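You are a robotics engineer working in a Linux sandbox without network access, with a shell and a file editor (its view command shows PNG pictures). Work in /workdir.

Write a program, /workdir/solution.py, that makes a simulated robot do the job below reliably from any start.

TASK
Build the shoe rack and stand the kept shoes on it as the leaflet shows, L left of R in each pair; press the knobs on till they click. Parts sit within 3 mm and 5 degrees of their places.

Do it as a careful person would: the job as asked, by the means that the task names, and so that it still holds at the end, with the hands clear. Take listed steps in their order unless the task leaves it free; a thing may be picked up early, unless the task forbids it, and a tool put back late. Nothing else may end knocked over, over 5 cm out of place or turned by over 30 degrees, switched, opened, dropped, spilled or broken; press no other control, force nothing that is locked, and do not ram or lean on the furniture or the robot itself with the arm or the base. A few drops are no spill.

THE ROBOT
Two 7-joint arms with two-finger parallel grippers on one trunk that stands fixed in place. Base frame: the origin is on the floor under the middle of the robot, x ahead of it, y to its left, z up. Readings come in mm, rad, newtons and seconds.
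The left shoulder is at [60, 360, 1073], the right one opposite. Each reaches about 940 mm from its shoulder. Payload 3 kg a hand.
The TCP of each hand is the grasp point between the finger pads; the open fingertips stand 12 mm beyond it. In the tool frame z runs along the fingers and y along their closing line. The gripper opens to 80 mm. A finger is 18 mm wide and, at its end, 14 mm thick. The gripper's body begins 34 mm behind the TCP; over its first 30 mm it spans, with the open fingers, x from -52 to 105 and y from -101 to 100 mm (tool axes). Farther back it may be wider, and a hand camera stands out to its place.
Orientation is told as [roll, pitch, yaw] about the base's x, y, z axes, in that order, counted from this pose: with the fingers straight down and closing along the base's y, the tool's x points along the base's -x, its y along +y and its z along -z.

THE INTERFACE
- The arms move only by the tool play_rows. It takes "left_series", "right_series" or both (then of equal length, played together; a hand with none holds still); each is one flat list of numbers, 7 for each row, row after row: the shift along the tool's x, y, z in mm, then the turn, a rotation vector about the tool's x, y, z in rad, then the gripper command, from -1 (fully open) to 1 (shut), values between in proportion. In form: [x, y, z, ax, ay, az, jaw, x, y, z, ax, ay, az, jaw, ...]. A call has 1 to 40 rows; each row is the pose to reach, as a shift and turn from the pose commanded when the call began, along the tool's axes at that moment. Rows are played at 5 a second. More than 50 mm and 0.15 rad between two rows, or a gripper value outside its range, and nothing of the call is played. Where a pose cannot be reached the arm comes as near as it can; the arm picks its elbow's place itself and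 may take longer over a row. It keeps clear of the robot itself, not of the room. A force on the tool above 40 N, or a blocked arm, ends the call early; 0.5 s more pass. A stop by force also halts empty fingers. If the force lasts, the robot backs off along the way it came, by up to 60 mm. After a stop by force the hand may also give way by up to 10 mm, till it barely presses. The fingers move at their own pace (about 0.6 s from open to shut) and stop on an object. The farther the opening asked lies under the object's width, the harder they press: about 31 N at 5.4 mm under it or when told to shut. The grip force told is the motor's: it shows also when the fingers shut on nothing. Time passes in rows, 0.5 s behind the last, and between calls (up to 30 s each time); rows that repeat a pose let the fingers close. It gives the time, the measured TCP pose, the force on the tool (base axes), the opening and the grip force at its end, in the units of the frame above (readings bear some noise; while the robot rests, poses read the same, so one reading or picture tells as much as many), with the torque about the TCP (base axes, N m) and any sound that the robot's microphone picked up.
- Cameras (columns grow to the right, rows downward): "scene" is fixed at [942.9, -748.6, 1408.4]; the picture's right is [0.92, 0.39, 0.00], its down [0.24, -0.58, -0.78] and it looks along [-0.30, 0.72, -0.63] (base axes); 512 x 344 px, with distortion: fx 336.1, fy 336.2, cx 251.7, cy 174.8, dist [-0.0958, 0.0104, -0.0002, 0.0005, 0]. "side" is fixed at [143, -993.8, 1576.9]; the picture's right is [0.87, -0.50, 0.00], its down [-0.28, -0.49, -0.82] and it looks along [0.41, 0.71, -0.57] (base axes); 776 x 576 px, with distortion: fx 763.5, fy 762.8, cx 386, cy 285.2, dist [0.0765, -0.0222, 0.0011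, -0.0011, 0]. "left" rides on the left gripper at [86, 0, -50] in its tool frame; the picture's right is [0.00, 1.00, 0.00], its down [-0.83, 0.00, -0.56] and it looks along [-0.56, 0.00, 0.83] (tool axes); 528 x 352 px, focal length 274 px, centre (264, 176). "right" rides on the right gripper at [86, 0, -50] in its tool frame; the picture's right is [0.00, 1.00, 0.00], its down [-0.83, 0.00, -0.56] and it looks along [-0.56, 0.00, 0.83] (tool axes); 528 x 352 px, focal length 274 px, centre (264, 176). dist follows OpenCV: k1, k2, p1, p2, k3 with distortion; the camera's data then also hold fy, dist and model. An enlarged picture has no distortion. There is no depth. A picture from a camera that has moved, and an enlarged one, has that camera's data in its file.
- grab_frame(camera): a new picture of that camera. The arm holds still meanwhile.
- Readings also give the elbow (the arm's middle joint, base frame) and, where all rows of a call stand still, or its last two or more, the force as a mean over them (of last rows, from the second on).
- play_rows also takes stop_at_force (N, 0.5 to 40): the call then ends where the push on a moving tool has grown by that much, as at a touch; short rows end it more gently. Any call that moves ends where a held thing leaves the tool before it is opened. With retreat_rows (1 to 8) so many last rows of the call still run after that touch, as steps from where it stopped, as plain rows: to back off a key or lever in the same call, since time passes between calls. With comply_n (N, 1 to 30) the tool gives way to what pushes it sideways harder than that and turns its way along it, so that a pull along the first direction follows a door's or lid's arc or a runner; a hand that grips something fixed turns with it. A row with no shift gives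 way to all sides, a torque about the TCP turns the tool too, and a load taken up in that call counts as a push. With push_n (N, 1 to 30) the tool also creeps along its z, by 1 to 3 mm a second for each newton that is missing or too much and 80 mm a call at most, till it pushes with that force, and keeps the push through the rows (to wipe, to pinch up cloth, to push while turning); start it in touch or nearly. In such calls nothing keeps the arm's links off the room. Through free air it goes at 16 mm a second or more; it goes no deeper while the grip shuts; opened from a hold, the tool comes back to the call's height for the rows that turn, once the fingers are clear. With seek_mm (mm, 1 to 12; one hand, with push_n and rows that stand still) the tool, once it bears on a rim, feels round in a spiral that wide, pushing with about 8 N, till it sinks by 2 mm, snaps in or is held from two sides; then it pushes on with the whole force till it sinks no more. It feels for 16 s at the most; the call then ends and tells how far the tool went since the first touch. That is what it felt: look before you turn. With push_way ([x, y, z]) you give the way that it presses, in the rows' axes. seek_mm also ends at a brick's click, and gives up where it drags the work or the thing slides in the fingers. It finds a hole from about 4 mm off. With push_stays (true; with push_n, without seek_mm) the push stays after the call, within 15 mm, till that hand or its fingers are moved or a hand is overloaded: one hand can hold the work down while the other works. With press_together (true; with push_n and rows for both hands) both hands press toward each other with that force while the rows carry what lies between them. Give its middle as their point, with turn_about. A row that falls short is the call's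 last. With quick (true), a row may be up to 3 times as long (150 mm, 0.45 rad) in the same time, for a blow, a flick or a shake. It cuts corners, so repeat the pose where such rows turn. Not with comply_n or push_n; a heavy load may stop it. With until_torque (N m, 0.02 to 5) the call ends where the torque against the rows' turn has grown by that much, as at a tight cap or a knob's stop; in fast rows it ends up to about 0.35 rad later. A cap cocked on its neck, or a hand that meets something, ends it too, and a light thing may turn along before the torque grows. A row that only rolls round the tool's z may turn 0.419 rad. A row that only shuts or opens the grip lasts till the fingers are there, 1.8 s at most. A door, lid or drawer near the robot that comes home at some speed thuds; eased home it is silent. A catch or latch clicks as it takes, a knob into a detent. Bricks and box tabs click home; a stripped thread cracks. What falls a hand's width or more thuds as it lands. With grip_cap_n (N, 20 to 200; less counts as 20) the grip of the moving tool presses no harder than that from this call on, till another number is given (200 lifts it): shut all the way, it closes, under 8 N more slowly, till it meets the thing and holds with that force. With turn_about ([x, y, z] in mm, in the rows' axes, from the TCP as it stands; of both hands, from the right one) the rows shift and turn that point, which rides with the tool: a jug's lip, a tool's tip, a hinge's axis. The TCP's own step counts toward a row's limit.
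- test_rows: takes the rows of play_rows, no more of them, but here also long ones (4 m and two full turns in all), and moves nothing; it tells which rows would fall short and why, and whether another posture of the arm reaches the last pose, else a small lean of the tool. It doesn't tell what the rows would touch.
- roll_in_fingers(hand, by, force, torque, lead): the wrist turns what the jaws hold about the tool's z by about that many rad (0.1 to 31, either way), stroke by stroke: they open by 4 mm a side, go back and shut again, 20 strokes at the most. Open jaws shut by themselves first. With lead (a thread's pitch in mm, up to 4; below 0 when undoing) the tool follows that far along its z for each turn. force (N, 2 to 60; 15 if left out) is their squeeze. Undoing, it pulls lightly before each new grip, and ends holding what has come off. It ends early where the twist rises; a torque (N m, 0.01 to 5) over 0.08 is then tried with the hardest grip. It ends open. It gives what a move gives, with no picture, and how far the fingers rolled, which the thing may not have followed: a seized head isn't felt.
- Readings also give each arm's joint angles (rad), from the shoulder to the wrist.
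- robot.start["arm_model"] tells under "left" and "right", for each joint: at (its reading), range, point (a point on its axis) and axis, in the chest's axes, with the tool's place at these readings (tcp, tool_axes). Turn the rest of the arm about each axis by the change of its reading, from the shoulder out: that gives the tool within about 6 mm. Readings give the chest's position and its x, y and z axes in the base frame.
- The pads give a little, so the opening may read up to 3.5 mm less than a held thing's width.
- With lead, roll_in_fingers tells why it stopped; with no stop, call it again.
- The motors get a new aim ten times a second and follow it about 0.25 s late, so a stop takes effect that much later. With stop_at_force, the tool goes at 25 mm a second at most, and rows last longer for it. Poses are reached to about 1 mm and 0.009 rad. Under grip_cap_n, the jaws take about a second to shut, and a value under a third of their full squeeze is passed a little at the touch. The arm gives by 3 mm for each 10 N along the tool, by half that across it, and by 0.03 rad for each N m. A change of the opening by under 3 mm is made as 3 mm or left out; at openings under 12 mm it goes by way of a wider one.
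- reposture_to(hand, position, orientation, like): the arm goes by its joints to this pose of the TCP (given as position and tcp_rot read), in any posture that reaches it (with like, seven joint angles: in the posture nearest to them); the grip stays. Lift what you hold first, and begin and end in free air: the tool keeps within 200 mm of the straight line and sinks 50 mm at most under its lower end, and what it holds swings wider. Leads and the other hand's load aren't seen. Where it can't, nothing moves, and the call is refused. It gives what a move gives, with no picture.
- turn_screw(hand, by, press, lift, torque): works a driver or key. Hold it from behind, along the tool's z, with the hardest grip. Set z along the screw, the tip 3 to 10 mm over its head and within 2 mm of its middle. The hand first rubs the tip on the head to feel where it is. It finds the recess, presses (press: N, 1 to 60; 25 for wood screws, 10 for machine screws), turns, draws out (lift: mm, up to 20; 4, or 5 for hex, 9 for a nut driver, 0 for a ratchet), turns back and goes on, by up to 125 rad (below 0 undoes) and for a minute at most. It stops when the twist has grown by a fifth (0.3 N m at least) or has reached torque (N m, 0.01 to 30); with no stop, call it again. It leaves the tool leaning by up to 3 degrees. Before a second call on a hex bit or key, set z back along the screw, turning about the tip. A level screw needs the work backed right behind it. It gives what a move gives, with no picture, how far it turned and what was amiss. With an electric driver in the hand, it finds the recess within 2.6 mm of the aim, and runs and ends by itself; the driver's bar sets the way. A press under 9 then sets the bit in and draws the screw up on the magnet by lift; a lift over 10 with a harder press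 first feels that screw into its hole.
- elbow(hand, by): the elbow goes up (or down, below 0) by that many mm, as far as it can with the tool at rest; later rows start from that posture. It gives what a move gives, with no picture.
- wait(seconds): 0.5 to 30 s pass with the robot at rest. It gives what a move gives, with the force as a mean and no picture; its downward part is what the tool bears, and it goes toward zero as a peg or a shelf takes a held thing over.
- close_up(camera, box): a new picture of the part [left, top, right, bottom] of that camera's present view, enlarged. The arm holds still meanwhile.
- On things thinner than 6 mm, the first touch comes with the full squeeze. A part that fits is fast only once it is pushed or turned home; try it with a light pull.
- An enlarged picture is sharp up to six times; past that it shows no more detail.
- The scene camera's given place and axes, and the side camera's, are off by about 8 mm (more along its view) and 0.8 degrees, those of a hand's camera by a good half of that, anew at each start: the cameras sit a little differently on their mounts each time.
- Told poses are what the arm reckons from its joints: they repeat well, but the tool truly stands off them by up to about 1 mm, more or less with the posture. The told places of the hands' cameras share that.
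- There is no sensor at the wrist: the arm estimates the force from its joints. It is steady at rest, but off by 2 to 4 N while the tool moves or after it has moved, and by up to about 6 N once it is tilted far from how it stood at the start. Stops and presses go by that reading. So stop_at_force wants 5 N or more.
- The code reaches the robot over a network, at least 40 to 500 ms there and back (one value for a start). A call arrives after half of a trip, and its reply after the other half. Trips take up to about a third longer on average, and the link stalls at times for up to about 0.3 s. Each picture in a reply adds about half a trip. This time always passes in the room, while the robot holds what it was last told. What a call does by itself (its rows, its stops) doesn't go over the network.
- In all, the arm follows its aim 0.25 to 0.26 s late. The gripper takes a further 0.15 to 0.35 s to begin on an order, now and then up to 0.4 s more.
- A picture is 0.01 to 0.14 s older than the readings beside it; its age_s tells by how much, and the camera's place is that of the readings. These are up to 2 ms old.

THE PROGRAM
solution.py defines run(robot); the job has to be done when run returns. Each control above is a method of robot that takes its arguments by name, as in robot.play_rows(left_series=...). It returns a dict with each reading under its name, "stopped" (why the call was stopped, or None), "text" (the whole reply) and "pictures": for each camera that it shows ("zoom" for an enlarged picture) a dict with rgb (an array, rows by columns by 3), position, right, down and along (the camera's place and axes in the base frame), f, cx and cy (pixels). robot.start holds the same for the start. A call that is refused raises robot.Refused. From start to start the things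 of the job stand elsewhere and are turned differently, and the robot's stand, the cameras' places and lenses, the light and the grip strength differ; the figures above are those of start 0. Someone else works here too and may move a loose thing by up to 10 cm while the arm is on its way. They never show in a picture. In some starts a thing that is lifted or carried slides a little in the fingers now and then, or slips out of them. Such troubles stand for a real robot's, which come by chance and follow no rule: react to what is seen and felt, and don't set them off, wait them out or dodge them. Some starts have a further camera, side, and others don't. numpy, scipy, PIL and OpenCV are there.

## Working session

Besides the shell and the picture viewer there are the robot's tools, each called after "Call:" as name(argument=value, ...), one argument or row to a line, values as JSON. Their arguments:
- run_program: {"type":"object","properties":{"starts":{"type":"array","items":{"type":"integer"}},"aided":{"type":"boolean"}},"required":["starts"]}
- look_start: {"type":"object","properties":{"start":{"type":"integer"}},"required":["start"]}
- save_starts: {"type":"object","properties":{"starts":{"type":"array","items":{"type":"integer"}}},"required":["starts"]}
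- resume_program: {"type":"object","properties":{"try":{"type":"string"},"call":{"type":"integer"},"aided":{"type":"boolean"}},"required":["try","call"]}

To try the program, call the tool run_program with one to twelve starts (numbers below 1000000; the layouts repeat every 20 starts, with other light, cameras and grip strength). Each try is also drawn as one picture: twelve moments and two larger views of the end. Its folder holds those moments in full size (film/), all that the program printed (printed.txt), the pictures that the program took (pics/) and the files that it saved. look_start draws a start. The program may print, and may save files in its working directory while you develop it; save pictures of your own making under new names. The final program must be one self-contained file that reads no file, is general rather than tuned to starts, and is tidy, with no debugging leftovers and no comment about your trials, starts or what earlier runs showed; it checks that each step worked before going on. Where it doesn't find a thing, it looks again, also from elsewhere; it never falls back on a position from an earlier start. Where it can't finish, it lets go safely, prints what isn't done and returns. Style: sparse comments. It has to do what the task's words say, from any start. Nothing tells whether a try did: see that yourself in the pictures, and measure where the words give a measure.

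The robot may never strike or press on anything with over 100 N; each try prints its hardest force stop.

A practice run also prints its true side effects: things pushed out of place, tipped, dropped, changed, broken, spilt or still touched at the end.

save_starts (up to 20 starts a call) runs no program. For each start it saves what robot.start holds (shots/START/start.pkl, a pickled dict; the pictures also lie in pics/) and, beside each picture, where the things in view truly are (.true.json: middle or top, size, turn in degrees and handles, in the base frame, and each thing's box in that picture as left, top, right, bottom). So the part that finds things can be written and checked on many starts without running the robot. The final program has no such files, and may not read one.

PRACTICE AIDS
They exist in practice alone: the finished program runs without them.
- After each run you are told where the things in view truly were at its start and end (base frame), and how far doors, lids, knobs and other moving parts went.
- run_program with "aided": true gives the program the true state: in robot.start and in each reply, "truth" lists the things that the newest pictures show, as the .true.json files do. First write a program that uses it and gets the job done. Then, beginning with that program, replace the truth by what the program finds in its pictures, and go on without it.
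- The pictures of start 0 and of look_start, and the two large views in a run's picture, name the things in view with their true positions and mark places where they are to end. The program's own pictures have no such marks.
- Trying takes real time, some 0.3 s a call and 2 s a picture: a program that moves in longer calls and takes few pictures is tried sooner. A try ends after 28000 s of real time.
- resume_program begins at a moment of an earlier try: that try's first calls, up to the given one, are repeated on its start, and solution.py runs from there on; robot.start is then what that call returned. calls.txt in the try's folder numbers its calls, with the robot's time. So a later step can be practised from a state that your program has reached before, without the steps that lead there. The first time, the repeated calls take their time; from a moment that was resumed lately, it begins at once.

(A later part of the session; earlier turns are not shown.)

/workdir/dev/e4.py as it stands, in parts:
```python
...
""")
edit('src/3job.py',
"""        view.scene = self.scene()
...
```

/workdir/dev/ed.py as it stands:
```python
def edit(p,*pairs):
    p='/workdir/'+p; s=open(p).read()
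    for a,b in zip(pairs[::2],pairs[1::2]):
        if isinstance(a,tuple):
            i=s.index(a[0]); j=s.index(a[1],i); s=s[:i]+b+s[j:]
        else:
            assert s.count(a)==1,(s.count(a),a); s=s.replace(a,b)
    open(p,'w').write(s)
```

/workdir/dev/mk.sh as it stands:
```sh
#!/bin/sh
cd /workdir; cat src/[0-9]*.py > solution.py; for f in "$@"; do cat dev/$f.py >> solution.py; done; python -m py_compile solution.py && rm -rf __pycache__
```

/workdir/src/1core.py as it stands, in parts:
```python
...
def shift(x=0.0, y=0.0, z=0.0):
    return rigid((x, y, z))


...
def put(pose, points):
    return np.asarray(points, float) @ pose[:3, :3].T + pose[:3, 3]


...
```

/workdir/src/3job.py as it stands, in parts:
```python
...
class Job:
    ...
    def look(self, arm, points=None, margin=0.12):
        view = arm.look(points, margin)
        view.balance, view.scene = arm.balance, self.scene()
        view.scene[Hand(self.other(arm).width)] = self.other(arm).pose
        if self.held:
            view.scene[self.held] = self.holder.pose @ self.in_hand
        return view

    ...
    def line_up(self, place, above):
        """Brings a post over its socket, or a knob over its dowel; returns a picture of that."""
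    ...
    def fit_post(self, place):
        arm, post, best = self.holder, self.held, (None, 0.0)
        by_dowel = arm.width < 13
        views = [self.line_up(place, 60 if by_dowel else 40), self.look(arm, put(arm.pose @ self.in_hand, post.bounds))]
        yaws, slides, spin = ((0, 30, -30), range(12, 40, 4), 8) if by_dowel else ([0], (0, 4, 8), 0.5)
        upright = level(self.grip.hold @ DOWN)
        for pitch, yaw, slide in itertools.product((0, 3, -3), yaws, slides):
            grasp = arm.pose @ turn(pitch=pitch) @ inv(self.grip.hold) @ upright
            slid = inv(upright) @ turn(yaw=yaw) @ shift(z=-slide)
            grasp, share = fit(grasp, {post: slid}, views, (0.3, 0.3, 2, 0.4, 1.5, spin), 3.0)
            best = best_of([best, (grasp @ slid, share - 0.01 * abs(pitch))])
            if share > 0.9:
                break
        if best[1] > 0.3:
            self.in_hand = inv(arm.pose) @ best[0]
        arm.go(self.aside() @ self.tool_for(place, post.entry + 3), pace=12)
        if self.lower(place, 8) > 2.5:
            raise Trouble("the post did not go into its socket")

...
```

View /workdir/v/a.png

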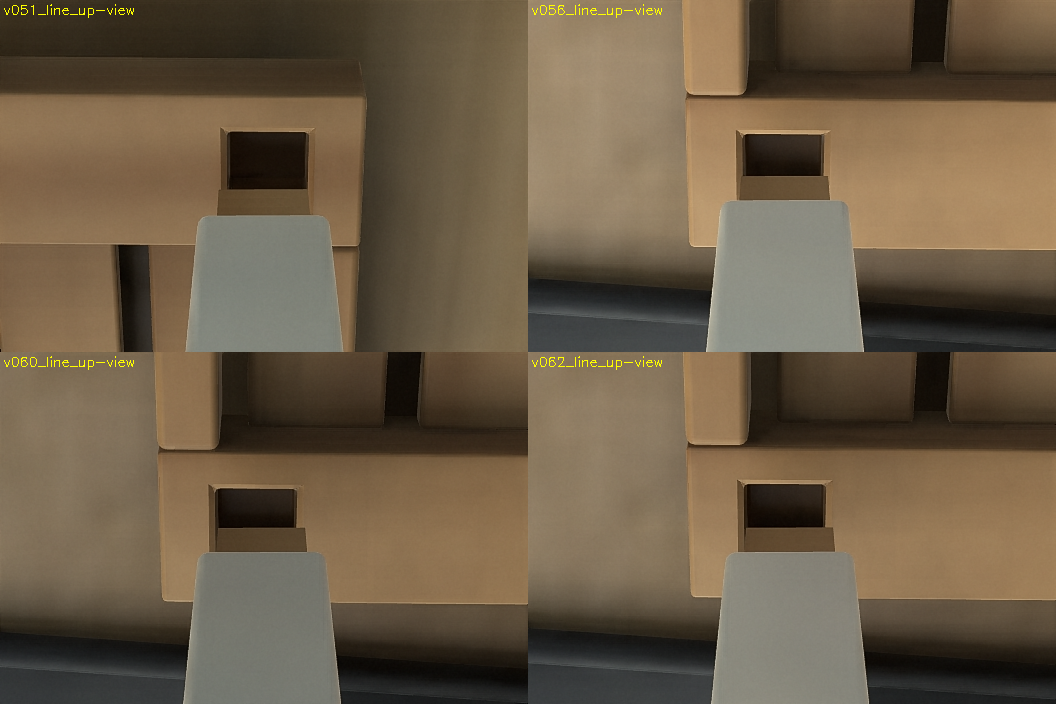

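```bash
cd /workdir && python - <<'E'
import sys; sys.path.insert(0,'dev')
from ed import edit
edit('src/3job.py',
'''        views = [self.line_up(place, 60 if by_dowel else 40), self.look(arm, put(arm.pose @ self.in_hand, post.bounds))]
''',
'''        if by_dowel:
            self.in_hand = inv(self.grip.hold) @ shift(z=-26)
        views = [self.line_up(place, 40), self.look(arm, put(arm.pose @ self.in_hand, post.bounds))]
''')
E
dev/mk.sh && sed -n 1,332p src/1core.py
```

```text
"""Builds the toddler shoe rack and stands the shoes on it, in the leaflet's order.

Lengths are in mm and poses are 4 x 4 matrices in the base frame.
"""
import collections
import contextlib
import copy
import functools
import itertools

import cv2
import numpy as np
from numpy.linalg import inv, norm
from scipy.ndimage import map_coordinates
from scipy.optimize import least_squares
from scipy.spatial import KDTree
from scipy.spatial.transform import Rotation

TABLE = 740.0
OPEN = 80.0


# ---------------------------------------------------------------- geometry

def rigid(at=(0, 0, 0), turn=(0, 0, 0)):
    pose = np.eye(4)
    pose[:3, :3] = cv2.Rodrigues(np.array(turn, float))[0]
    pose[:3, 3] = at
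    return pose


def shift(x=0.0, y=0.0, z=0.0):
    return rigid((x, y, z))


def turn(roll=0.0, pitch=0.0, yaw=0.0):
    pose = np.eye(4)
    pose[:3, :3] = Rotation.from_euler("xyz", [roll, pitch, yaw], degrees=True).as_matrix()
    return pose


def put(pose, points):
    return np.asarray(points, float) @ pose[:3, :3].T + pose[:3, 3]


def at(pose):
    return pose[:3, 3].copy()


def moved_to(pose, place):
    return rigid(np.asarray(place) - at(pose)) @ pose


def at_height(pose, z):
    return shift(z=z - pose[2, 3]) @ pose


def rotvec(pose):
    return Rotation.from_matrix(pose[:3, :3]).as_rotvec()


def heading(pose):
    return np.degrees(np.arctan2(pose[1, 0] - pose[0, 1], pose[0, 0] + pose[1, 1]))


def lean(pose):
    return np.degrees(np.arccos(np.clip(pose[2, 2], -1, 1)))


def level(pose):
    return moved_to(turn(yaw=heading(pose)), at(pose))


def settled(pose):
    return level(pose) if lean(pose) < 3 else pose


def wrap(degrees, middle=0.0):
    return (degrees - middle + 180) % 360 - 180 + middle


def apart(a, b):
    """Distance and angle (degrees) between two poses."""
    return norm(at(a) - at(b)), np.degrees(norm(rotvec(inv(a) @ b)))


def corners(xs, ys, zs):
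    return np.array(list(itertools.product(xs, ys, zs)), float)


def ring(radius, z, count=24):
    a = np.linspace(0, 2 * np.pi, count, endpoint=False)
    return np.c_[radius * np.cos(a), radius * np.sin(a), np.full(count, float(z))]


DOWN = turn(pitch=180)
MOUNT = shift(86, 0, -50) @ turn(pitch=-34.26) @ turn(yaw=90)


def hand(place, yaw=0.0, pitch=0.0, roll=0.0):
    return rigid(place) @ turn(roll, pitch, yaw) @ DOWN


def overlook(place, yaw, height):
    """The pose of a hand at that height whose camera has a place well in view."""
    back = 0.42 * (height + 50 - place[2]) - 86
    return at_height(rigid(place) @ turn(yaw=yaw) @ hand((-back, 0, 0)), height)


# ---------------------------------------------------------------- pictures

def fill(shape, groups):
    """Mask of the convex hulls of groups of pixels."""
    mask = np.zeros(shape, np.uint8)
    for pixels in groups:
        cv2.fillConvexPoly(mask, cv2.convexHull(np.int32(np.clip(pixels, -9000, 9000).round())), 1)
    return mask


class View:
    """A picture of a hand camera, with the pose of its tool."""

    def __init__(self, picture, told_mount, mount, width):
        axes = Rotation.from_matrix(np.transpose([picture["right"], picture["down"], picture["along"]]))
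        self.tool = rigid(picture["position"], axes.as_rotvec()) @ inv(told_mount)
        self.camera = self.tool @ mount
        self.inverse = inv(self.camera)
        self.width = width
        self.f = picture["f"]
        self.centre = np.array([picture["cx"], picture["cy"]]) - 0.5
        self.rgb = cv2.GaussianBlur(np.asarray(picture["rgb"], np.float32), (0, 0), 0.7)
        self.grey = self.rgb.mean(2)
        self.size = np.array(self.grey.shape[::-1])
        self.balance = np.ones(3)
        self.scene = {}
        self.images = {}

    def scale(self, place):
        """Pixels to the millimetre at a place."""
        return self.f / max(put(self.inverse, place)[2], 60.0)

    def pixels(self, points):
        seen = put(self.inverse, points)
        return self.f * seen[..., :2] / np.maximum(seen[..., 2:], 1.0) + self.centre

    def on_plane(self, pixels, z):
        flat = (np.asarray(pixels, float) - self.centre) / self.f
        rays = flat @ self.camera[:3, :2].T + self.camera[:3, 2]
        return at(self.camera) + rays * (z - self.camera[2, 3]) / np.minimum(rays[..., 2:], -0.02)

    def inside(self, pixels, margin=3):
        return ((pixels > margin) & (pixels < self.size - 1 - margin)).all(-1)

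    def cover(self, solids):
        """Mask of what convex solids, each given by its corners, cover."""
        return fill(self.grey.shape, map(self.pixels, solids))

    def fingers(self):
        solids = []
        for side in (1, -1):
            y = side * (self.width / 2 + np.array([-1.0, 15.5, 7.0, 17.0, 18.0, 29.0]))
            solids.append(corners((-10, 10), y[:2], (-6, 12.5)))
            solids.append(np.r_[corners((-10, 10), y[2:4], [-4]), corners((-12, 12), y[4:], [-19])])
            solids.append(corners((-12, 12), y[4:], (-19, -36)))
        return cv2.dilate(self.cover(put(self.tool, solid) for solid in solids), np.ones((7, 7), np.uint8))

    def shows(self, pixels):
        return self.inside(pixels, 5) & (sample(self.fingers, pixels) == 0)


def crossing(views, places):
    """The point that each view sees in the direction of its place."""
    eyes = np.array([at(view.camera) for view in views])
    rays = (places - eyes) / norm(places - eyes, axis=1, keepdims=True)
    square = np.eye(3) - rays[:, :, None] * rays[:, None]
    return np.linalg.lstsq(np.vstack(square), (square @ eyes[..., None]).ravel(), rcond=None)[0]


def sample(image, pixels):
    return map_coordinates(image, np.moveaxis(pixels[..., ::-1], -1, 0), order=1, mode="nearest")


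def edge(start, end, brighter, count, signed=1):
    """Points on a straight edge: place, direction, the way to its brighter side, and if that is sure."""
    places = np.linspace(start, end, count)
    along = (places[-1] - places[0]) / norm(places[-1] - places[0])
    return np.c_[places, np.tile([*along, *brighter, signed], (count, 1))]


def circle(radius, z):
    """Edge points round something darker than its surroundings."""
    return np.c_[ring(radius, z, 32), np.roll(ring(1, 0, 32), 8, 0), ring(1, 0, 32), np.ones(32)]


def box_outline(solid, eye):
    """Edge points on the outline of a bright box with rounded edges, as an eye sees it."""
    axes, rounding, edges = np.eye(3), 1.0, []
    half = np.ptp(solid, axis=0) / 2 - rounding
    for k, a, b in itertools.product(range(3), (1, -1), (1, -1)):
        first, second = a * axes[k - 1], b * axes[k - 2]
        middle = half * (first + second) + solid.mean(0)
        out = np.cross(axes[k], middle - eye)
        out *= np.sign(out @ (first + second)) / norm(out)
        if min(out @ first, out @ second) >= 0:
            middle, span = middle + rounding * out, axes[k] * (half - 1.5)
            edges.append(edge(middle - span, middle + span, -out, int(8 + half[k] / 3)))
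    return np.vstack(edges)


def across(view, pose, edges):
    """For each edge point, the direction in the picture that leads over the edge to its brighter side."""
    here = view.pixels(put(pose, edges[:, :3]))
    along = view.pixels(put(pose, edges[:, :3] + 0.1 * edges[:, 3:6])) - here
    normal = along[:, ::-1] * [1, -1] / (norm(along, axis=1, keepdims=True) + 1e-9)
    brighter = view.pixels(put(pose, edges[:, :3] + 0.1 * edges[:, 6:9])) - here
    return normal * np.sign((brighter * normal).sum(1, keepdims=True))


def find_edges(view, image, pose, edges, reach, contrast):
    """The strongest rise near each edge point: the points that have one, its pixels, the normals."""
    here, normal = view.pixels(put(pose, edges[:, :3])), across(view, pose, edges)
    along = normal[:, ::-1] * [1, -1]
    offsets = np.arange(-reach - 1.5, reach + 1.51, 0.5)
    line = here[:, None] + offsets[:, None] * normal[:, None]
    profile = sum(sample(image, line + k * along[:, None]) for k in (-1, 0, 1)) / 3
    step = (profile[:, 4:] + profile[:, 3:-1] - profile[:, 1:-3] - profile[:, :-4]) / 3
    step = np.where(edges[:, 9:] > 0, step, abs(step))
    best = step.argmax(1)
    k = best.clip(1, step.shape[1] - 2)
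    a, b, c = (step[np.arange(len(k)), k + d] for d in (-1, 0, 1))
    offset = offsets[k + 2] + 0.25 * (a - c) / np.minimum(a - 2 * b + c, -1e-6)
    found = here + offset[:, None] * normal
    good = (best == k) & (b > contrast) & view.inside(found)
    return edges[good, :3], found[good], normal[good]


def edge_misfit(view, pose, match):
    points, found, normal = match
    return ((view.pixels(put(pose, points)) - found) * normal).sum(1)


def adjust(pose, misfit, scale, prior, spread):
    """The pose that makes a misfit small, outliers apart, and keeps near a prior (mm, degrees)."""
    spread = np.r_[spread[:3], np.radians(spread[3:])]
    change = inv(prior) @ pose

    def trial(x):
        return prior @ rigid(x[:3] * spread[:3], x[3:] * spread[3:])

    def cost(x):
        r = misfit(trial(x)) / scale
        return np.r_[np.sign(r) * np.sqrt(np.log1p(r * r)), x]

    start = np.r_[at(change), rotvec(change)] / spread
    return trial(start + least_squares(lambda x: cost(start + x), np.zeros(6), max_nfev=15).x)


def pad_edges(width):
    """The outlines of the black finger pads, in the tool frame."""
    edges = []
    for side in (1, -1):
        inner, front, top = side * (width / 2 + np.array([2.0, 9.42, 8.03]))
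        edges += [edge((8.74, front, -4.2), (8.74, front, 9.5), (0, side, 0), 30),
                  edge((7.3, top, -5.08), (-7.3, top, -5.08), (0, side, 0), 25),
                  edge((8.17, inner, 11.0), (8.17, top, 11.0), (0, 0, 1), 10),
                  edge((-9.49, inner, -4.35), (-9.49, top - side, -4.35), (-1, 0, 0), 10),
                  edge((8.17, inner, -4.35), (8.17, top - side, -4.35), (0, 0, 1), 10, signed=0)]
    return np.vstack(edges)


def rough_mount(view):
    """Where the camera sits, to a millimetre or two, from the dark pads on the white fingers."""
    half = view.width / 2
    dark = np.r_[corners([8.7], half + np.array([3, 8.2]), (-3, 1, 5, 9.5)),
                 corners((-7, -2, 4), half + np.array([3, 6.8]), [-4.8])]
    light = np.r_[corners([8.7], half + np.array([10.6, 12.6]), (-3, 1, 5, 9)),
                  corners((-7, -2, 4), [half + 9.5], [-5.5])]
    steps = np.arange(-18, 18.1, 1.0)
    offsets = corners(steps, steps, steps)

    def shade(points):
        both = np.r_[points, points * [1, -1, 1]]
        return np.log(8 + sample(view.grey, view.pixels(put(view.tool, both - offsets[:, None]))))

    pads = shade(dark)
    score = shade(light).mean(1) - pads.mean(1) - 0.5 * pads.std(1)
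    return rigid(offsets[score.argmax()]) @ inv(view.tool) @ view.camera


def fit_mount(views, mount):
    def tool(view, trial):
        return view.camera @ inv(trial)

    prior = moved_to(MOUNT, at(mount))
    for reach in (16, 8, 4, 3):
        matches = [find_edges(v, v.grey, tool(v, mount), pad_edges(v.width), reach, 1.5) for v in views]

        def misfit(trial):
            return np.concatenate([edge_misfit(v, tool(v, trial), m) for v, m in zip(views, matches)])

        mount = adjust(mount, misfit, reach / 8, prior, (3, 3, 3, 0.3, 0.3, 0.3))
    shown = sum(v.inside(v.pixels(put(tool(v, mount), pad_edges(v.width)[:, :3]))).sum() for v in views)
    return mount, (abs(misfit(mount)) < 0.7).sum() / max(shown, 100)


def mount_error(sightings, pose, points):
    """The change of a mount that makes level points, seen from several sides, lie in one place."""
    spread = np.r_[0.3, 0.3, 0.3, np.radians([1, 1, 1]), 10, 10, 0.7, np.radians([0.1, 0.1, 3])]

    def unknowns(x):
        x = (x * spread).reshape(4, 3)
        return rigid(x[0], x[1]), pose @ rigid(x[2], x[3])

    def cost(x):
        change, truly = unknowns(x)
        errors = [x]
        for view, seen in sightings:
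            pixels = view.pixels(put(seen, points))
            expected = view.pixels(put(view.tool @ inv(view.tool @ change) @ truly, points))
            errors.append(2 * (expected - pixels)[view.inside(pixels)].ravel() / view.scale(at(seen)))
        return np.concatenate(errors)

    return unknowns(least_squares(cost, np.zeros(12)).x)[0]


# ---------------------------------------------------------------- arms

class Trouble(Exception):
    """A step did not go as it should."""
```

```bash
cd /workdir && cat src/2see.py
```

```text
# ---------------------------------------------------------------- things

# How far a fit may stray from what is expected: mm along x, y, z and degrees about them
RESTING = (20, 20, 0.3, 0.1, 0.1, 15)
TUMBLED = (20, 20, 20, 20, 20, 20)

# Where the fingers take a thing, in which directions, what they then read and how far the tool may lean
Grip = collections.namedtuple("Grip", "place yaws width pitches", defaults=[(0, -7, -14, -20, -27, 10, 25)])


def box(xs, ys, zs):
    return np.sort(np.transpose([xs, ys, zs]).astype(float), axis=0)


def peaks(score, radius, count):
    """Indices of the highest separate maxima."""
    score = score.copy()
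    for _ in range(count):
        i, j = np.unravel_index(score.argmax(), score.shape)
        yield i, j
        score[max(i - radius, 0):i + radius, max(j - radius, 0):j + radius] = -np.inf


class Thing:
    """A part or a shoe, with the pose in which it was last seen.

    It looks the same when turned by one of its spins, sinks by its entry when it is fitted,
    and comes in line with fingers that close on it at one of its slants.
    """
    contrast, least_share = 0.025, 0.7
    spins, entry, slants = [0], 0.0, [0]

    def __init__(self):
        self.pose = None

    def __str__(self):
        return self.kind

    def bounds(self):
        return corners(*zip(np.min(self.boxes, (0, 1)), np.max(self.boxes, (0, 1))))

    def surface(self):
        return np.vstack([corners(*(np.linspace(a, b, int((b - a) / 14) + 2) for a, b in solid.T))
                          for solid in self.boxes])

    def hides(self, pose, eye, points):
        eye, points = put(inv(pose), eye), put(inv(pose), points)
        length = norm(points - eye, axis=1)
        rays = (points - eye + 1e-7) / length[:, None]
        times = (np.array(self.boxes)[:, :, None] - eye) / rays
        enter, leave = times.min(1).max(-1), times.max(1).min(-1)
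        return ((enter < leave) & (leave > 0) & (enter < length - 4)).any(0)

    def gap(self, pose, points):
        """Its distance from the nearest of the points, or from the table."""
        solids, local = np.array(self.boxes), put(inv(pose), points)
        local = local[((local > self.bounds[0] - 30) & (local < self.bounds[-1] + 30)).all(1)]
        outside = np.maximum(solids[:, :1] - local, local - solids[:, 1:]).max(-1)
        lowest = (solids * pose[2, :3]).min(1).sum(1).min() + pose[2, 3]
        return min(outside.min(initial=30), lowest - TABLE - 4)

    def comes_down(self, pose, points, room, way=(0, 0, 1)):
        """Whether it can come straight down to a pose and keep that far from the points."""
        return all(self.gap(rigid(np.multiply(way, z)) @ pose, points) > room + z / 50 for z in range(0, 200, 25))

    def image(self, view):
        """The picture, worked so that this kind of thing stands out."""
        if self.kind not in view.images:
            view.images[self.kind] = self.enhance(view)
        return view.images[self.kind]

    def measure(self, views, pose, spread=RESTING):
        return fit(pose, {self: np.eye(4)}, views, spread)

    def doubts(self, view, guess):
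        """The poses that a rough guess may have been mistaken for."""
        return [guess]

    def identify(self, view, guess, spread=RESTING):
        fits = [self.measure([view], pose, spread) for pose in self.doubts(view, guess)]
        return self.measure([view], level(best_of(fits)[0]), spread) if len(fits) > 1 else fits[0]

    def holds(self):
        """The poses of a tool that holds it, in its own frame, each with its width and its rank."""
        for rank, grip in enumerate(self.grips):
            for spin, yaw, pitch in itertools.product(self.spins, grip.yaws, grip.pitches):
                yield turn(yaw=spin) @ hand(grip.place, yaw, pitch), grip.width, rank


class Hand(Thing):
    """A gripper with its camera, in the tool frame."""
    kind = "hand"

    def __init__(self, opening):
        super().__init__()
        self.boxes = [box((-22, 22), (-101, 101), (-100, -34)), box((-52, -21), (-25, 25), (-90, -40)),
                      box((72, 113), (-25, 25), (-80, -36)), box((20, 90), (-10, 10), (-105, -55)),
                      box((-55, 50), (-55, 55), (-200, -90))]
        for side, (inner, outer, z) in itertools.product((1, -1), (
                (0, 15, (2, 12)), (0, 17, (-5, 2)), (8, 20, (-9, -5)), (10, 23, (-13, -9)), (12, 28, (-34, -13)))):
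            self.boxes.append(box((-9, 9), side * (opening / 2 + np.array([inner, outer])), z))


class Frame(Thing):
    """A slatted frame; the origin is the middle of its top and y runs along the slats."""
    CORNERS = np.array([(68, -147, 0), (68, 147, 0), (-68, -147, 0), (-68, 147, 0)], float)
    SLATS = -13.2
    contrast, floor = 0.06, TABLE
    boxes = [box((-83, 83), (-159, 159), (-22, -14.2)),
             *(box((74 * s, 83 * s), (-159, 159), (-22, -0.5)) for s in (1, -1)),
             *(box((-83, 83), (134 * s, 159 * s), (-22, -0.5)) for s in (1, -1))]

    def enhance(self, view):
        return np.log(view.grey + 30)

    def gaps(self):
        return np.vstack([edge((s * x, -127, self.SLATS), (s * x, 127, self.SLATS), (s * way, 0, 0), 24)
                          for s in (1, -1) for x, way in ((12, -1), (17, 1), (41, -1), (46, 1))])

    def holes(self):
        return np.vstack([self.hole + np.r_[corner, np.zeros(7)] for corner in self.CORNERS])

    def edges(self, view, pose):
        return np.r_[self.gaps, self.holes]

    def doubts(self, view, guess):
        return [guess @ shift(x, y) for x in (0, 29, -29) for y in (0, 13, -13, 26, -26)]

    def guesses(self, view, floor):
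        step, z = 3.0, floor + self.height
        origin = view.on_plane(view.centre, z) - [480, 480, 9]
        cells = np.arange(320) * step
        pixels = view.pixels(origin + np.stack([*np.meshgrid(cells, cells, indexing="ij"), np.zeros((320, 320))], -1))
        flat = sample(self.image(view), pixels)
        dark = np.minimum(cv2.morphologyEx(flat, cv2.MORPH_BLACKHAT, np.ones((7, 7))), 0.6) * view.shows(pixels)
        x, y = abs(np.mgrid[-62:63, -62:63] * step)
        pattern = (abs(abs(x - 29) - 14.5) < 3) * (y < 134) + 3.0 * (np.hypot(x - 68, y - 147) < 7)
        within = (x < 80) & (y < 157)
        pattern = np.float32(within * (pattern - pattern[within].mean()))
        yaws = np.arange(-90, 90, 2.5)
        scores = np.array([cv2.filter2D(dark, -1, cv2.warpAffine(
            pattern, cv2.getRotationMatrix2D((62, 62), yaw, 1), (125, 125))) for yaw in yaws])
        for i, j in peaks(scores.max(0), 45, 3):
            yield shift(origin[0] + i * step, origin[1] + j * step, z) @ turn(yaw=yaws[scores[:, i, j].argmax()])


class Base(Frame):
    kind, height = "base", 34.0
    hole = np.vstack([edge((*(6.4 * u + 4 * u[::-1]), -1.2), (*(6.4 * u - 4 * u[::-1]), -1.2), (*u, 0), 8)
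                      for u in np.array([(1, 0), (0, 1), (-1, 0), (0, -1)])])

    def balance(self, view, pose):
        """The gains of red, green and blue that take a camera's colour cast off the wood."""
        wood = np.median(view.rgb[view.cover([put(pose, self.CORNERS)]) > 0], axis=0)
        return np.clip(wood[0] / wood * [1, 0.775, 0.535], 0.95, 1.6)


class Shelf(Frame):
    kind, height = "shelf", 22.0
    grips, spins, entry = [Grip((-79, 0, 1), [-90], 10.0, (0, -7, -14, 10, 20, 30))], [0, 180], 32.5
    hole = circle(5.85, -0.5)

    def spots(self, view):
        """Pixels of dark spots that have wood all round them."""
        wood = np.log(np.maximum(view.rgb[..., 0] - 0.5 * view.rgb[..., 2], 0) + 30)
        rings = [cv2.circle(np.zeros((29, 29), np.uint8), (14, 14), radius, 1) for radius in (4, 6, 8, 11, 14)]
        dark = np.max([cv2.erode(wood, around) for around in rings], 0) - wood
        return [(j, i) for i, j in peaks(cv2.GaussianBlur(dark.clip(0), (0, 0), 1.2) * (1 - view.fingers), 10, 35)]

    def tumbled(self, views):
        """Its pose, however it lies, from three holes that show in two pictures each."""
        points, fits = [], [(None, 0.0)]
        spots = {view: view.on_plane(self.spots(view), TABLE) for view in views}
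        for pair in itertools.combinations(views, 2):
            for places in itertools.product(*(spots[view] for view in pair)):
                point = crossing(pair, np.array(places))
                if TABLE < point[2] < TABLE + 330 and norm(np.subtract(*pair[0].pixels([point, places[0]]))) < 1.2:
                    points.append(point)
        spans = norm(np.reshape(points, (-1, 1, 3)) - np.reshape(points, (-1, 3)), axis=2)
        short, long, diagonal = (abs(spans - length) for length in (136, 294, 324))
        triples = [(max(short[a, b], long[a, c], diagonal[b, c]), a, b, c) for a, b in np.argwhere(short < 6)
                   for c in np.flatnonzero((long[a] < 6) & (diagonal[b] < 6))]
        for _, *triple in sorted(triples)[:80]:
            a, b, c = (points[k] for k in triple)
            axes = [(b - a) * np.sign(np.cross(b - a, c - a)[2]), c - a]
            guess = rigid((b + c) / 2, Rotation.align_vectors(axes, np.eye(3)[:2])[0].as_rotvec())
            fits.append(HeldShelf().measure(views, guess, (5, 5, 5, 2, 2, 2)))
        return best_of(fits)


class HeldShelf(Shelf):
    """In the air only its holes keep their look, whatever lies behind it."""

    def edges(self, view, pose):
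        return self.holes


class Post(Thing):
    """The origin is at the shoulder over the square tenon; z runs up to the round dowel."""
    kind, contrast, floor = "post", 0.02, TABLE + 22
    grips, spins, entry = [Grip((0, 0, 106.5), [0], 17.5)], range(0, 360, 90), 16.0
    BODY, TIP = 105.0, 137.5
    boxes = [box((-6, 6), (-6, 6), (-16, 0)), box((-9, 9), (-9, 9), (0, BODY)), box((-5, 5), (-5, 5), (BODY, TIP))]

    def enhance(self, view):
        return (view.rgb.min(2) / (view.rgb[..., 0] + 15)) ** 4

    def edges(self, view, pose):
        """The foot of the dowel and the outline of the white body."""
        eye, foot = put(inv(pose), at(view.camera)), circle(5.0, self.BODY)
        facing = (foot[:, :2] @ eye[:2] > 2.5 * norm(eye[:2])) & (eye[2] > self.BODY)
        return np.r_[foot[facing], box_outline(self.boxes[1], eye)]

    def guesses(self, view, floor):
        cells = np.arange(-330, 331, 3.0)
        feet = view.on_plane(view.centre, floor) + corners(cells, cells, [0])
        aside = np.cross(feet - at(view.camera), [0, 0, 1])
        aside *= 18 / (norm(aside, axis=1, keepdims=True) + 1e-9)

        def pale(heights, offset=0.0):
            return sample(self.image(view), view.pixels([feet + offset + [0, 0, z] for z in heights])) ** 0.25

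        heights = np.linspace(0, 90, 7)
        body = pale(heights)
        score = np.minimum(body - np.maximum(pale(heights, aside), pale(heights, -aside)), 0.15).mean(0)
        score += 0.5 * np.minimum(body.min(0) - pale((116, 124, 132)).max(0), 0.15)
        score[~view.shows(view.pixels(feet)) | ~view.shows(view.pixels(feet + [0, 0, 125]))] = -1
        for i, j in peaks(score.reshape(len(cells), -1), 8, 6):
            if score[i * len(cells) + j] > 0.05:
                yield rigid(feet[i * len(cells) + j])


class Coloured(Thing):
    """A thing known by its colour and by its shape, which is a stack of rings."""
    floor = TABLE + 4
    # hue, how far it may stray, least saturation, and the mix of red, green and blue that shows the outline best
    COLOURS = {"boot": (263, 32, 0.28, (0.0, -1.1, 1.0)), "strap shoe": (1, 11, 0.42, (1.0, -1.4, 0.3)),
               "trainer": (26, 12, 0.56, (1.0, -1.2, 0.0)), "knob": (138, 35, 0.22, (-1.0, 2.0, -1.0))}

    def enhance(self, view):
        return view.rgb @ np.float32(self.COLOURS[self.kind][3]) / (cv2.GaussianBlur(view.grey, (0, 0), 8) + 40)

    def mask(self, view):
        hue, stray, least, _ = self.COLOURS[self.kind]
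        h, s, v = cv2.split(cv2.cvtColor(view.rgb * np.float32(view.balance / 255), cv2.COLOR_RGB2HSV))
        strong = np.clip((s * v / (v + 0.02) - least) / 0.1 + 0.5, 0, 1)
        return np.float32(strong * (abs(wrap(h - hue)) < stray) * (1 - view.fingers))

    def silhouette(self, view, pose):
        world = put(pose, self.rings)
        return view.cover(np.r_[a, b] for a, b in zip(world, world[1:]))

    def edges(self, view, pose):
        seen = put(view.inverse @ pose, self.rings)
        flat = seen[..., :2] / np.maximum(seen[..., 2:], 10)
        low, zoom = flat.min((0, 1)), 400 / np.ptp(flat, axis=(0, 1)).max()
        cells = (flat - low) * zoom
        mask = fill((401, 401), np.concatenate([cells[1:], cells[:-1]], 1))
        outline = max(cv2.findContours(mask, cv2.RETR_EXTERNAL, cv2.CHAIN_APPROX_NONE)[0], key=len)[:, 0]
        along = (np.roll(outline, -6, 0) - np.roll(outline, 6, 0))[::12] / 12
        outline = outline[::12]
        depth = seen.reshape(-1, 3)[KDTree(cells.reshape(-1, 2)).query(outline)[1], 2:]
        back = inv(pose) @ view.camera
        ones = np.ones(len(outline))
        return np.c_[put(back, np.c_[outline / zoom + low, ones] * depth), along @ back[:3, :2].T,
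                     along[:, ::-1] * [1, -1] @ back[:3, :2].T, ones]

    def pattern(self, view, pose):
        return self.silhouette(view, pose)

    def guesses(self, view, floor):
        mask = self.mask(view)
        middle = self.bounds.mean(0)
        size = np.ptp(self.bounds, axis=0)[1] * view.scale(view.on_plane(view.centre, floor))
        for _ in range(self.tries):
            _, density, _, pixel = cv2.minMaxLoc(cv2.GaussianBlur(mask, (0, 0), size / 3))
            if density < 0.2:
                break
            place = view.on_plane(pixel, floor + middle[2]) - [0, 0, middle[2]]
            fits = [self.slide(view, mask, rigid(place) @ turn(yaw=yaw)) for yaw in self.yaws]
            score, pose = self.slide(view, mask, max(fits, key=lambda fit: fit[0])[1])
            if score > 0.25:
                yield pose
                mask *= 1 - cv2.dilate(self.silhouette(view, pose), np.ones((5, 5), np.uint8))
            else:
                cv2.circle(mask, pixel, int(size / 2), 0, -1)

    def stray_mask(self, view):
        """Where its colour shows, apart from the things of its kind that are known."""
        mask = self.mask(view)
        for other, pose in view.scene.items():
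            if other.kind == self.kind and other is not self:
                mask *= 1 - cv2.dilate(other.silhouette(view, pose), np.ones((7, 7), np.uint8))
        return mask

    def spots(self, view):
        """Pixels at which one may be lying."""
        size = np.ptp(self.bounds, axis=0)[1] * view.scale(view.on_plane(view.centre, TABLE))
        density = cv2.GaussianBlur(self.stray_mask(view), (0, 0), size / 3)
        return [(j, i) for i, j in peaks(density, int(2 * size), 2) if density[i, j] > 0.22]

    def tumbled(self, views, place):
        """Its pose, however it lies near a place, from pictures of several sides."""
        masks, middle = [self.stray_mask(view) for view in views], self.bounds.mean(0)

        def match(pose):
            scores, slid = zip(*(self.slide(view, mask, pose) for view, mask in zip(views, masks)))
            centre = crossing(views, np.array([put(pose, middle) for pose in slid]))
            return rigid(centre - put(pose, middle)) @ pose, sum(scores)

        for _ in range(2):
            place = put(best_of(match(rigid(place) @ turn(yaw=yaw) @ rigid(-middle)) for yaw in self.yaws)[0], middle)
        guesses = [match(rigid(place) @ turn(*tilt, yaw) @ rigid(-middle))
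                   for tilt in self.tilts for yaw in range(0, 360, 15)]
        guesses.sort(key=lambda guess: -guess[1])
        fits = [self.measure(views, match(pose)[0], TUMBLED) for pose, score in guesses[:10] if score > 0.5]
        fits = [result for result in fits if all(view.shows(view.pixels(put(result[0], [middle]))) for view in views)]
        return self.measure(views, best_of(fits)[0], TUMBLED) if fits else (None, 0.0)

    def slide(self, view, mask, pose):
        """Shifts the pose to where the thing best covers a mask."""
        middle = put(pose, self.bounds.mean(0))
        pixel, scale = view.pixels(middle), view.scale(middle)
        shape = self.pattern(view, pose)
        band = cv2.dilate(shape, np.ones((3, 3), np.uint8), iterations=int(6 * scale) + 1)
        if shape.sum() < 30:
            return 0.0, pose
        x, y, w, h = cv2.boundingRect(band)
        play = int(0.4 * np.ptp(self.bounds) * scale)
        near = np.pad(mask, play)[y:y + h + 2 * play, x:x + w + 2 * play]
        weights = np.float32(2.0 * shape - band)[y:y + h, x:x + w] / int(shape.sum())
        _, score, _, corner = cv2.minMaxLoc(cv2.matchTemplate(np.float32(near), weights, cv2.TM_CCORR))
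        return score, rigid(view.on_plane(pixel + corner - play, middle[2]) - middle) @ pose


class Knob(Coloured):
    """The origin is the middle of its underside."""
    kind, yaws, tries, tilts = "knob", [0], 8, [(0, 0), (90, 0)]
    grips, spins, entry = [Grip((0, 0, 20), [0], 23.5)], range(0, 360, 30), 10.0
    boxes = [box((-11.5, 11.5), (-11.5, 11.5), (0, 25))]
    rings = np.array([ring(r, z, 72) for r, z in
                      ((11.2, 0), (11.2, 4), (11.2, 8), (11.2, 12), (12.1, 14.5), (12.1, 17.5),
                       (11.6, 20.2), (10.4, 22.3), (8.0, 23.9), (4.3, 24.8))])


class Shoe(Coloured):
    """The origin is the middle of the sole, the toe lies along x; side is 1 for L and -1 for R."""
    yaws, tries, least_share = range(0, 360, 15), 4, 0.5
    tilts = [(0, 0), (0, 28), (0, -28), (40, 0), (-40, 0), (90, 0), (-90, 0)]
    slants = [0, 7, -7, 14, -14]
    PINCH = [90, -90], 10.5, (0, -8, 8, -18, 18)
    GRIPS = {"boot": [Grip((-33, 0.3, 80), [90, -90], 48.0, (0, -7, -14, 14, -28, 28, -42, 42, -55, 55))],
             "strap shoe": [Grip((-24.5, 1.5, 38), [0, 180], 37.0), Grip((-59, 1.6, 38), *PINCH)],
             "trainer": [Grip((-26, 1.6, 42), [0, 180], 36.0), Grip((-58.4, 1.6, 47), *PINCH)]}
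    LETTERS = [[(6, 4), (6, 29), (24, 29)],
               [(5, 30), (5, 5), (18, 5), (22, 8), (22, 14), (18, 18), (5, 18), (16, 18), (23, 30)]]
    # Slices of a left upper: height, heel end, toe end, half width at either end, bend, roundness, rise of the ends
    SLICES = {
        "boot": [(12.6, -64.3, 63.7, 20.1, 27.6, 4.5, 0.44, 2.0),
                 (20.0, -63.4, 64.5, 20.1, 27.0, 4.6, 0.59, 1.4),
                 (28.3, -62.8, 61.3, 20.5, 21.8, 4.1, 0.64, -0.5),
                 (36.7, -63.7, 34.7, 21.4, 16.8, 1.0, 0.59, -1.5),
                 (47.9, -62.9, 11.7, 20.2, 17.3, -1.6, 0.81, -1.6),
                 (60.9, -61.6, -3.2, 19.9, 19.5, -2.2, 0.95, -0.6),
                 (74.4, -61.4, -8.5, 19.7, 19.9, -2.9, 0.98, 0.0),
                 (78.1, -63.7, -8.2, 22.6, 24.9, -3.8, 0.97, 0.2),
                 (81.3, -62.2, -6.9, 21.3, 23.1, -3.3, 0.94, 0.6)],
        "strap shoe": [(9.0, -64.5, 65.1, 18.8, 25.7, 3.9, 0.48, 3.6),
                       (17.1, -63.0, 63.8, 18.5, 28.4, 3.1, 0.78, 3.4),
                       (24.9, -62.3, 52.7, 17.8, 24.6, 1.3, 0.75, 0.6),
                       (31.2, -62.4, 28.0, 17.8, 18.8, -1.5, 0.67, 1.3),
                       (39.5, -63.1, 2.2, 17.3, 19.4, -4.8, 0.47, 5.3)],
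        "trainer": [(11.2, -64.2, 65.1, 17.6, 24.8, 3.4, 0.47, 5.5),
                    (19.9, -63.2, 63.9, 16.8, 23.4, 3.5, 0.54, 3.0),
                    (27.0, -62.8, 53.5, 17.4, 19.9, 1.4, 0.63, -0.2),
                    (35.5, -63.5, 28.2, 18.5, 15.6, -0.8, 0.55, -0.5),
                    (46.4, -62.0, 3.0, 17.3, 20.1, -4.1, 0.46, 8.7)],
    }

    def __init__(self, kind, side=0):
        super().__init__()
        self.kind, self.side = kind, side
        collar = self.rings[-1].max(0)
        self.boxes = [box((-66, 0), (-collar[1], collar[1]), (0, collar[2])), box((0, 66), (-26, 26), (0, 33))]

    def __str__(self):
        return f"{self.kind} {'L' if self.side > 0 else 'R'}"

    @property
    def grips(self):
        return [grip._replace(place=np.multiply(grip.place, (1, self.side, 1))) for grip in self.GRIPS[self.kind]]

    @property
    def rings(self):
        slices = np.array(self.SLICES[self.kind])
        steps = np.arange(0, len(slices) - 0.99, 1 / 3)
        z, heel, toe, back, front, bend, power, rise = (
            np.interp(steps, np.arange(len(slices)), column)[:, None] for column in slices.T)
        a = np.linspace(0, 2 * np.pi, 120, endpoint=False) + 0.02
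        s = np.sign(np.cos(a)) * abs(np.cos(a)) ** power
        t = (s + 1) / 2
        y = (back + (front - back) * t * t * (3 - 2 * t)) * np.sin(a) + self.side * (0.3 - bend * t ** 3)
        return np.stack([heel + (toe - heel) * t, y, z + rise * s ** 4], -1)

    def surface(self):
        rings = self.rings[::3, ::4]
        return np.r_[rings[0] * [1.04, 1.04, 0], rings.reshape(-1, 3)]

    def pattern(self, view, pose):
        collar = self.rings[-1]
        bare = [0.8 * collar + 0.2 * collar.mean(0)]
        if self.kind == "trainer":
            bare.append(np.r_[corners([10], (-13, 13), [48]), corners([32], (-9, 9), [37])])
        return self.silhouette(view, pose) & (1 - view.cover(put(pose, points) for points in bare))

    def read_tag(self, view, pose):
        """How much more the letter on the heel looks like an L than an R; 0 where none is seen."""
        y, z = np.meshgrid(np.arange(11, -11, -0.5), np.arange(40, 16, -0.5))
        pixels = view.pixels(put(pose, np.stack([0 * y - 66.5, y, z], -1)))
        eye = put(inv(pose), at(view.camera)) - [-66.5, 0, 28]
        if eye[0] > -0.3 * norm(eye) or not view.shows(pixels).all():
            return 0.0
        scores = []
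        for stroke in self.LETTERS:
            letter = cv2.polylines(np.ones((34, 28), np.float32), [np.int32(stroke)], False, 0, 2)
            scores.append(cv2.matchTemplate(sample(view.rgb[..., 1], pixels), cv2.GaussianBlur(letter, (0, 0), 1),
                                            cv2.TM_CCOEFF_NORMED).max())
        return scores[0] - scores[1] if max(scores) > 0.6 else 0.0

    def measure(self, views, pose, spread=RESTING):
        """Also settles which foot it is for, by its shape and its tag."""
        fits = {}
        for self.side in (1, -1):
            fits[self.side] = super().measure(views, pose, spread)
        best = best_of(fits.values())[0]
        self.side = 1 if fits[1][1] - fits[-1][1] + sum(self.read_tag(view, best) for view in views) > 0 else -1
        return fits[self.side]

    def doubts(self, view, guess):
        mask = self.mask(view)
        return [self.slide(view, mask, guess @ turn(yaw=yaw))[1] for yaw in (0, 180)]


def best_of(fits):
    return max(fits, key=lambda result: result[1])


def fit(prior, parts, views, spread, reach=8.0):
    """Fits things that move as one, each given with its place in a frame, to pictures.

    Returns the frame's pose and the share of the edges in sight that were found there.
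    """
    pose = prior
    for reach in (reach, 0.7 * reach, 0.3 * reach, 1.2):
        matches, shown = [], 0
        for view, (thing, offset) in itertools.product(views, parts.items()):
            edges = thing.edges(view, pose @ offset)
            edges = edges[view.shows(view.pixels(put(pose @ offset, edges[:, :3])))]
            for other, place in {**view.scene, **{part: pose @ parts[part] for part in parts}}.items():
                if len(edges) and (other is not thing or not isinstance(thing, Coloured)):
                    edges = edges[~other.hides(place, at(view.camera), put(pose @ offset, edges[:, :3]))]
            if len(edges):
                scale = view.scale(put(pose @ offset, edges[:, :3].mean(0)))
                found = find_edges(view, thing.image(view), pose @ offset, edges,
                                   max(reach * scale, 2.5), thing.contrast)
                matches.append((view, offset, found, np.clip(scale, 1.0, 4.0)))
                shown += len(edges)
        if sum(len(found[0]) for _, _, found, _ in matches) < 10:
            return prior, 0.0

        def misfit(trial):
            return np.concatenate([edge_misfit(view, trial @ offset, found) / scale
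                                   for view, offset, found, scale in matches])

        pose = adjust(pose, misfit, reach / 3, prior, spread)
    return pose, np.clip(2 - abs(misfit(pose)), 0, 1).sum() / shown
```

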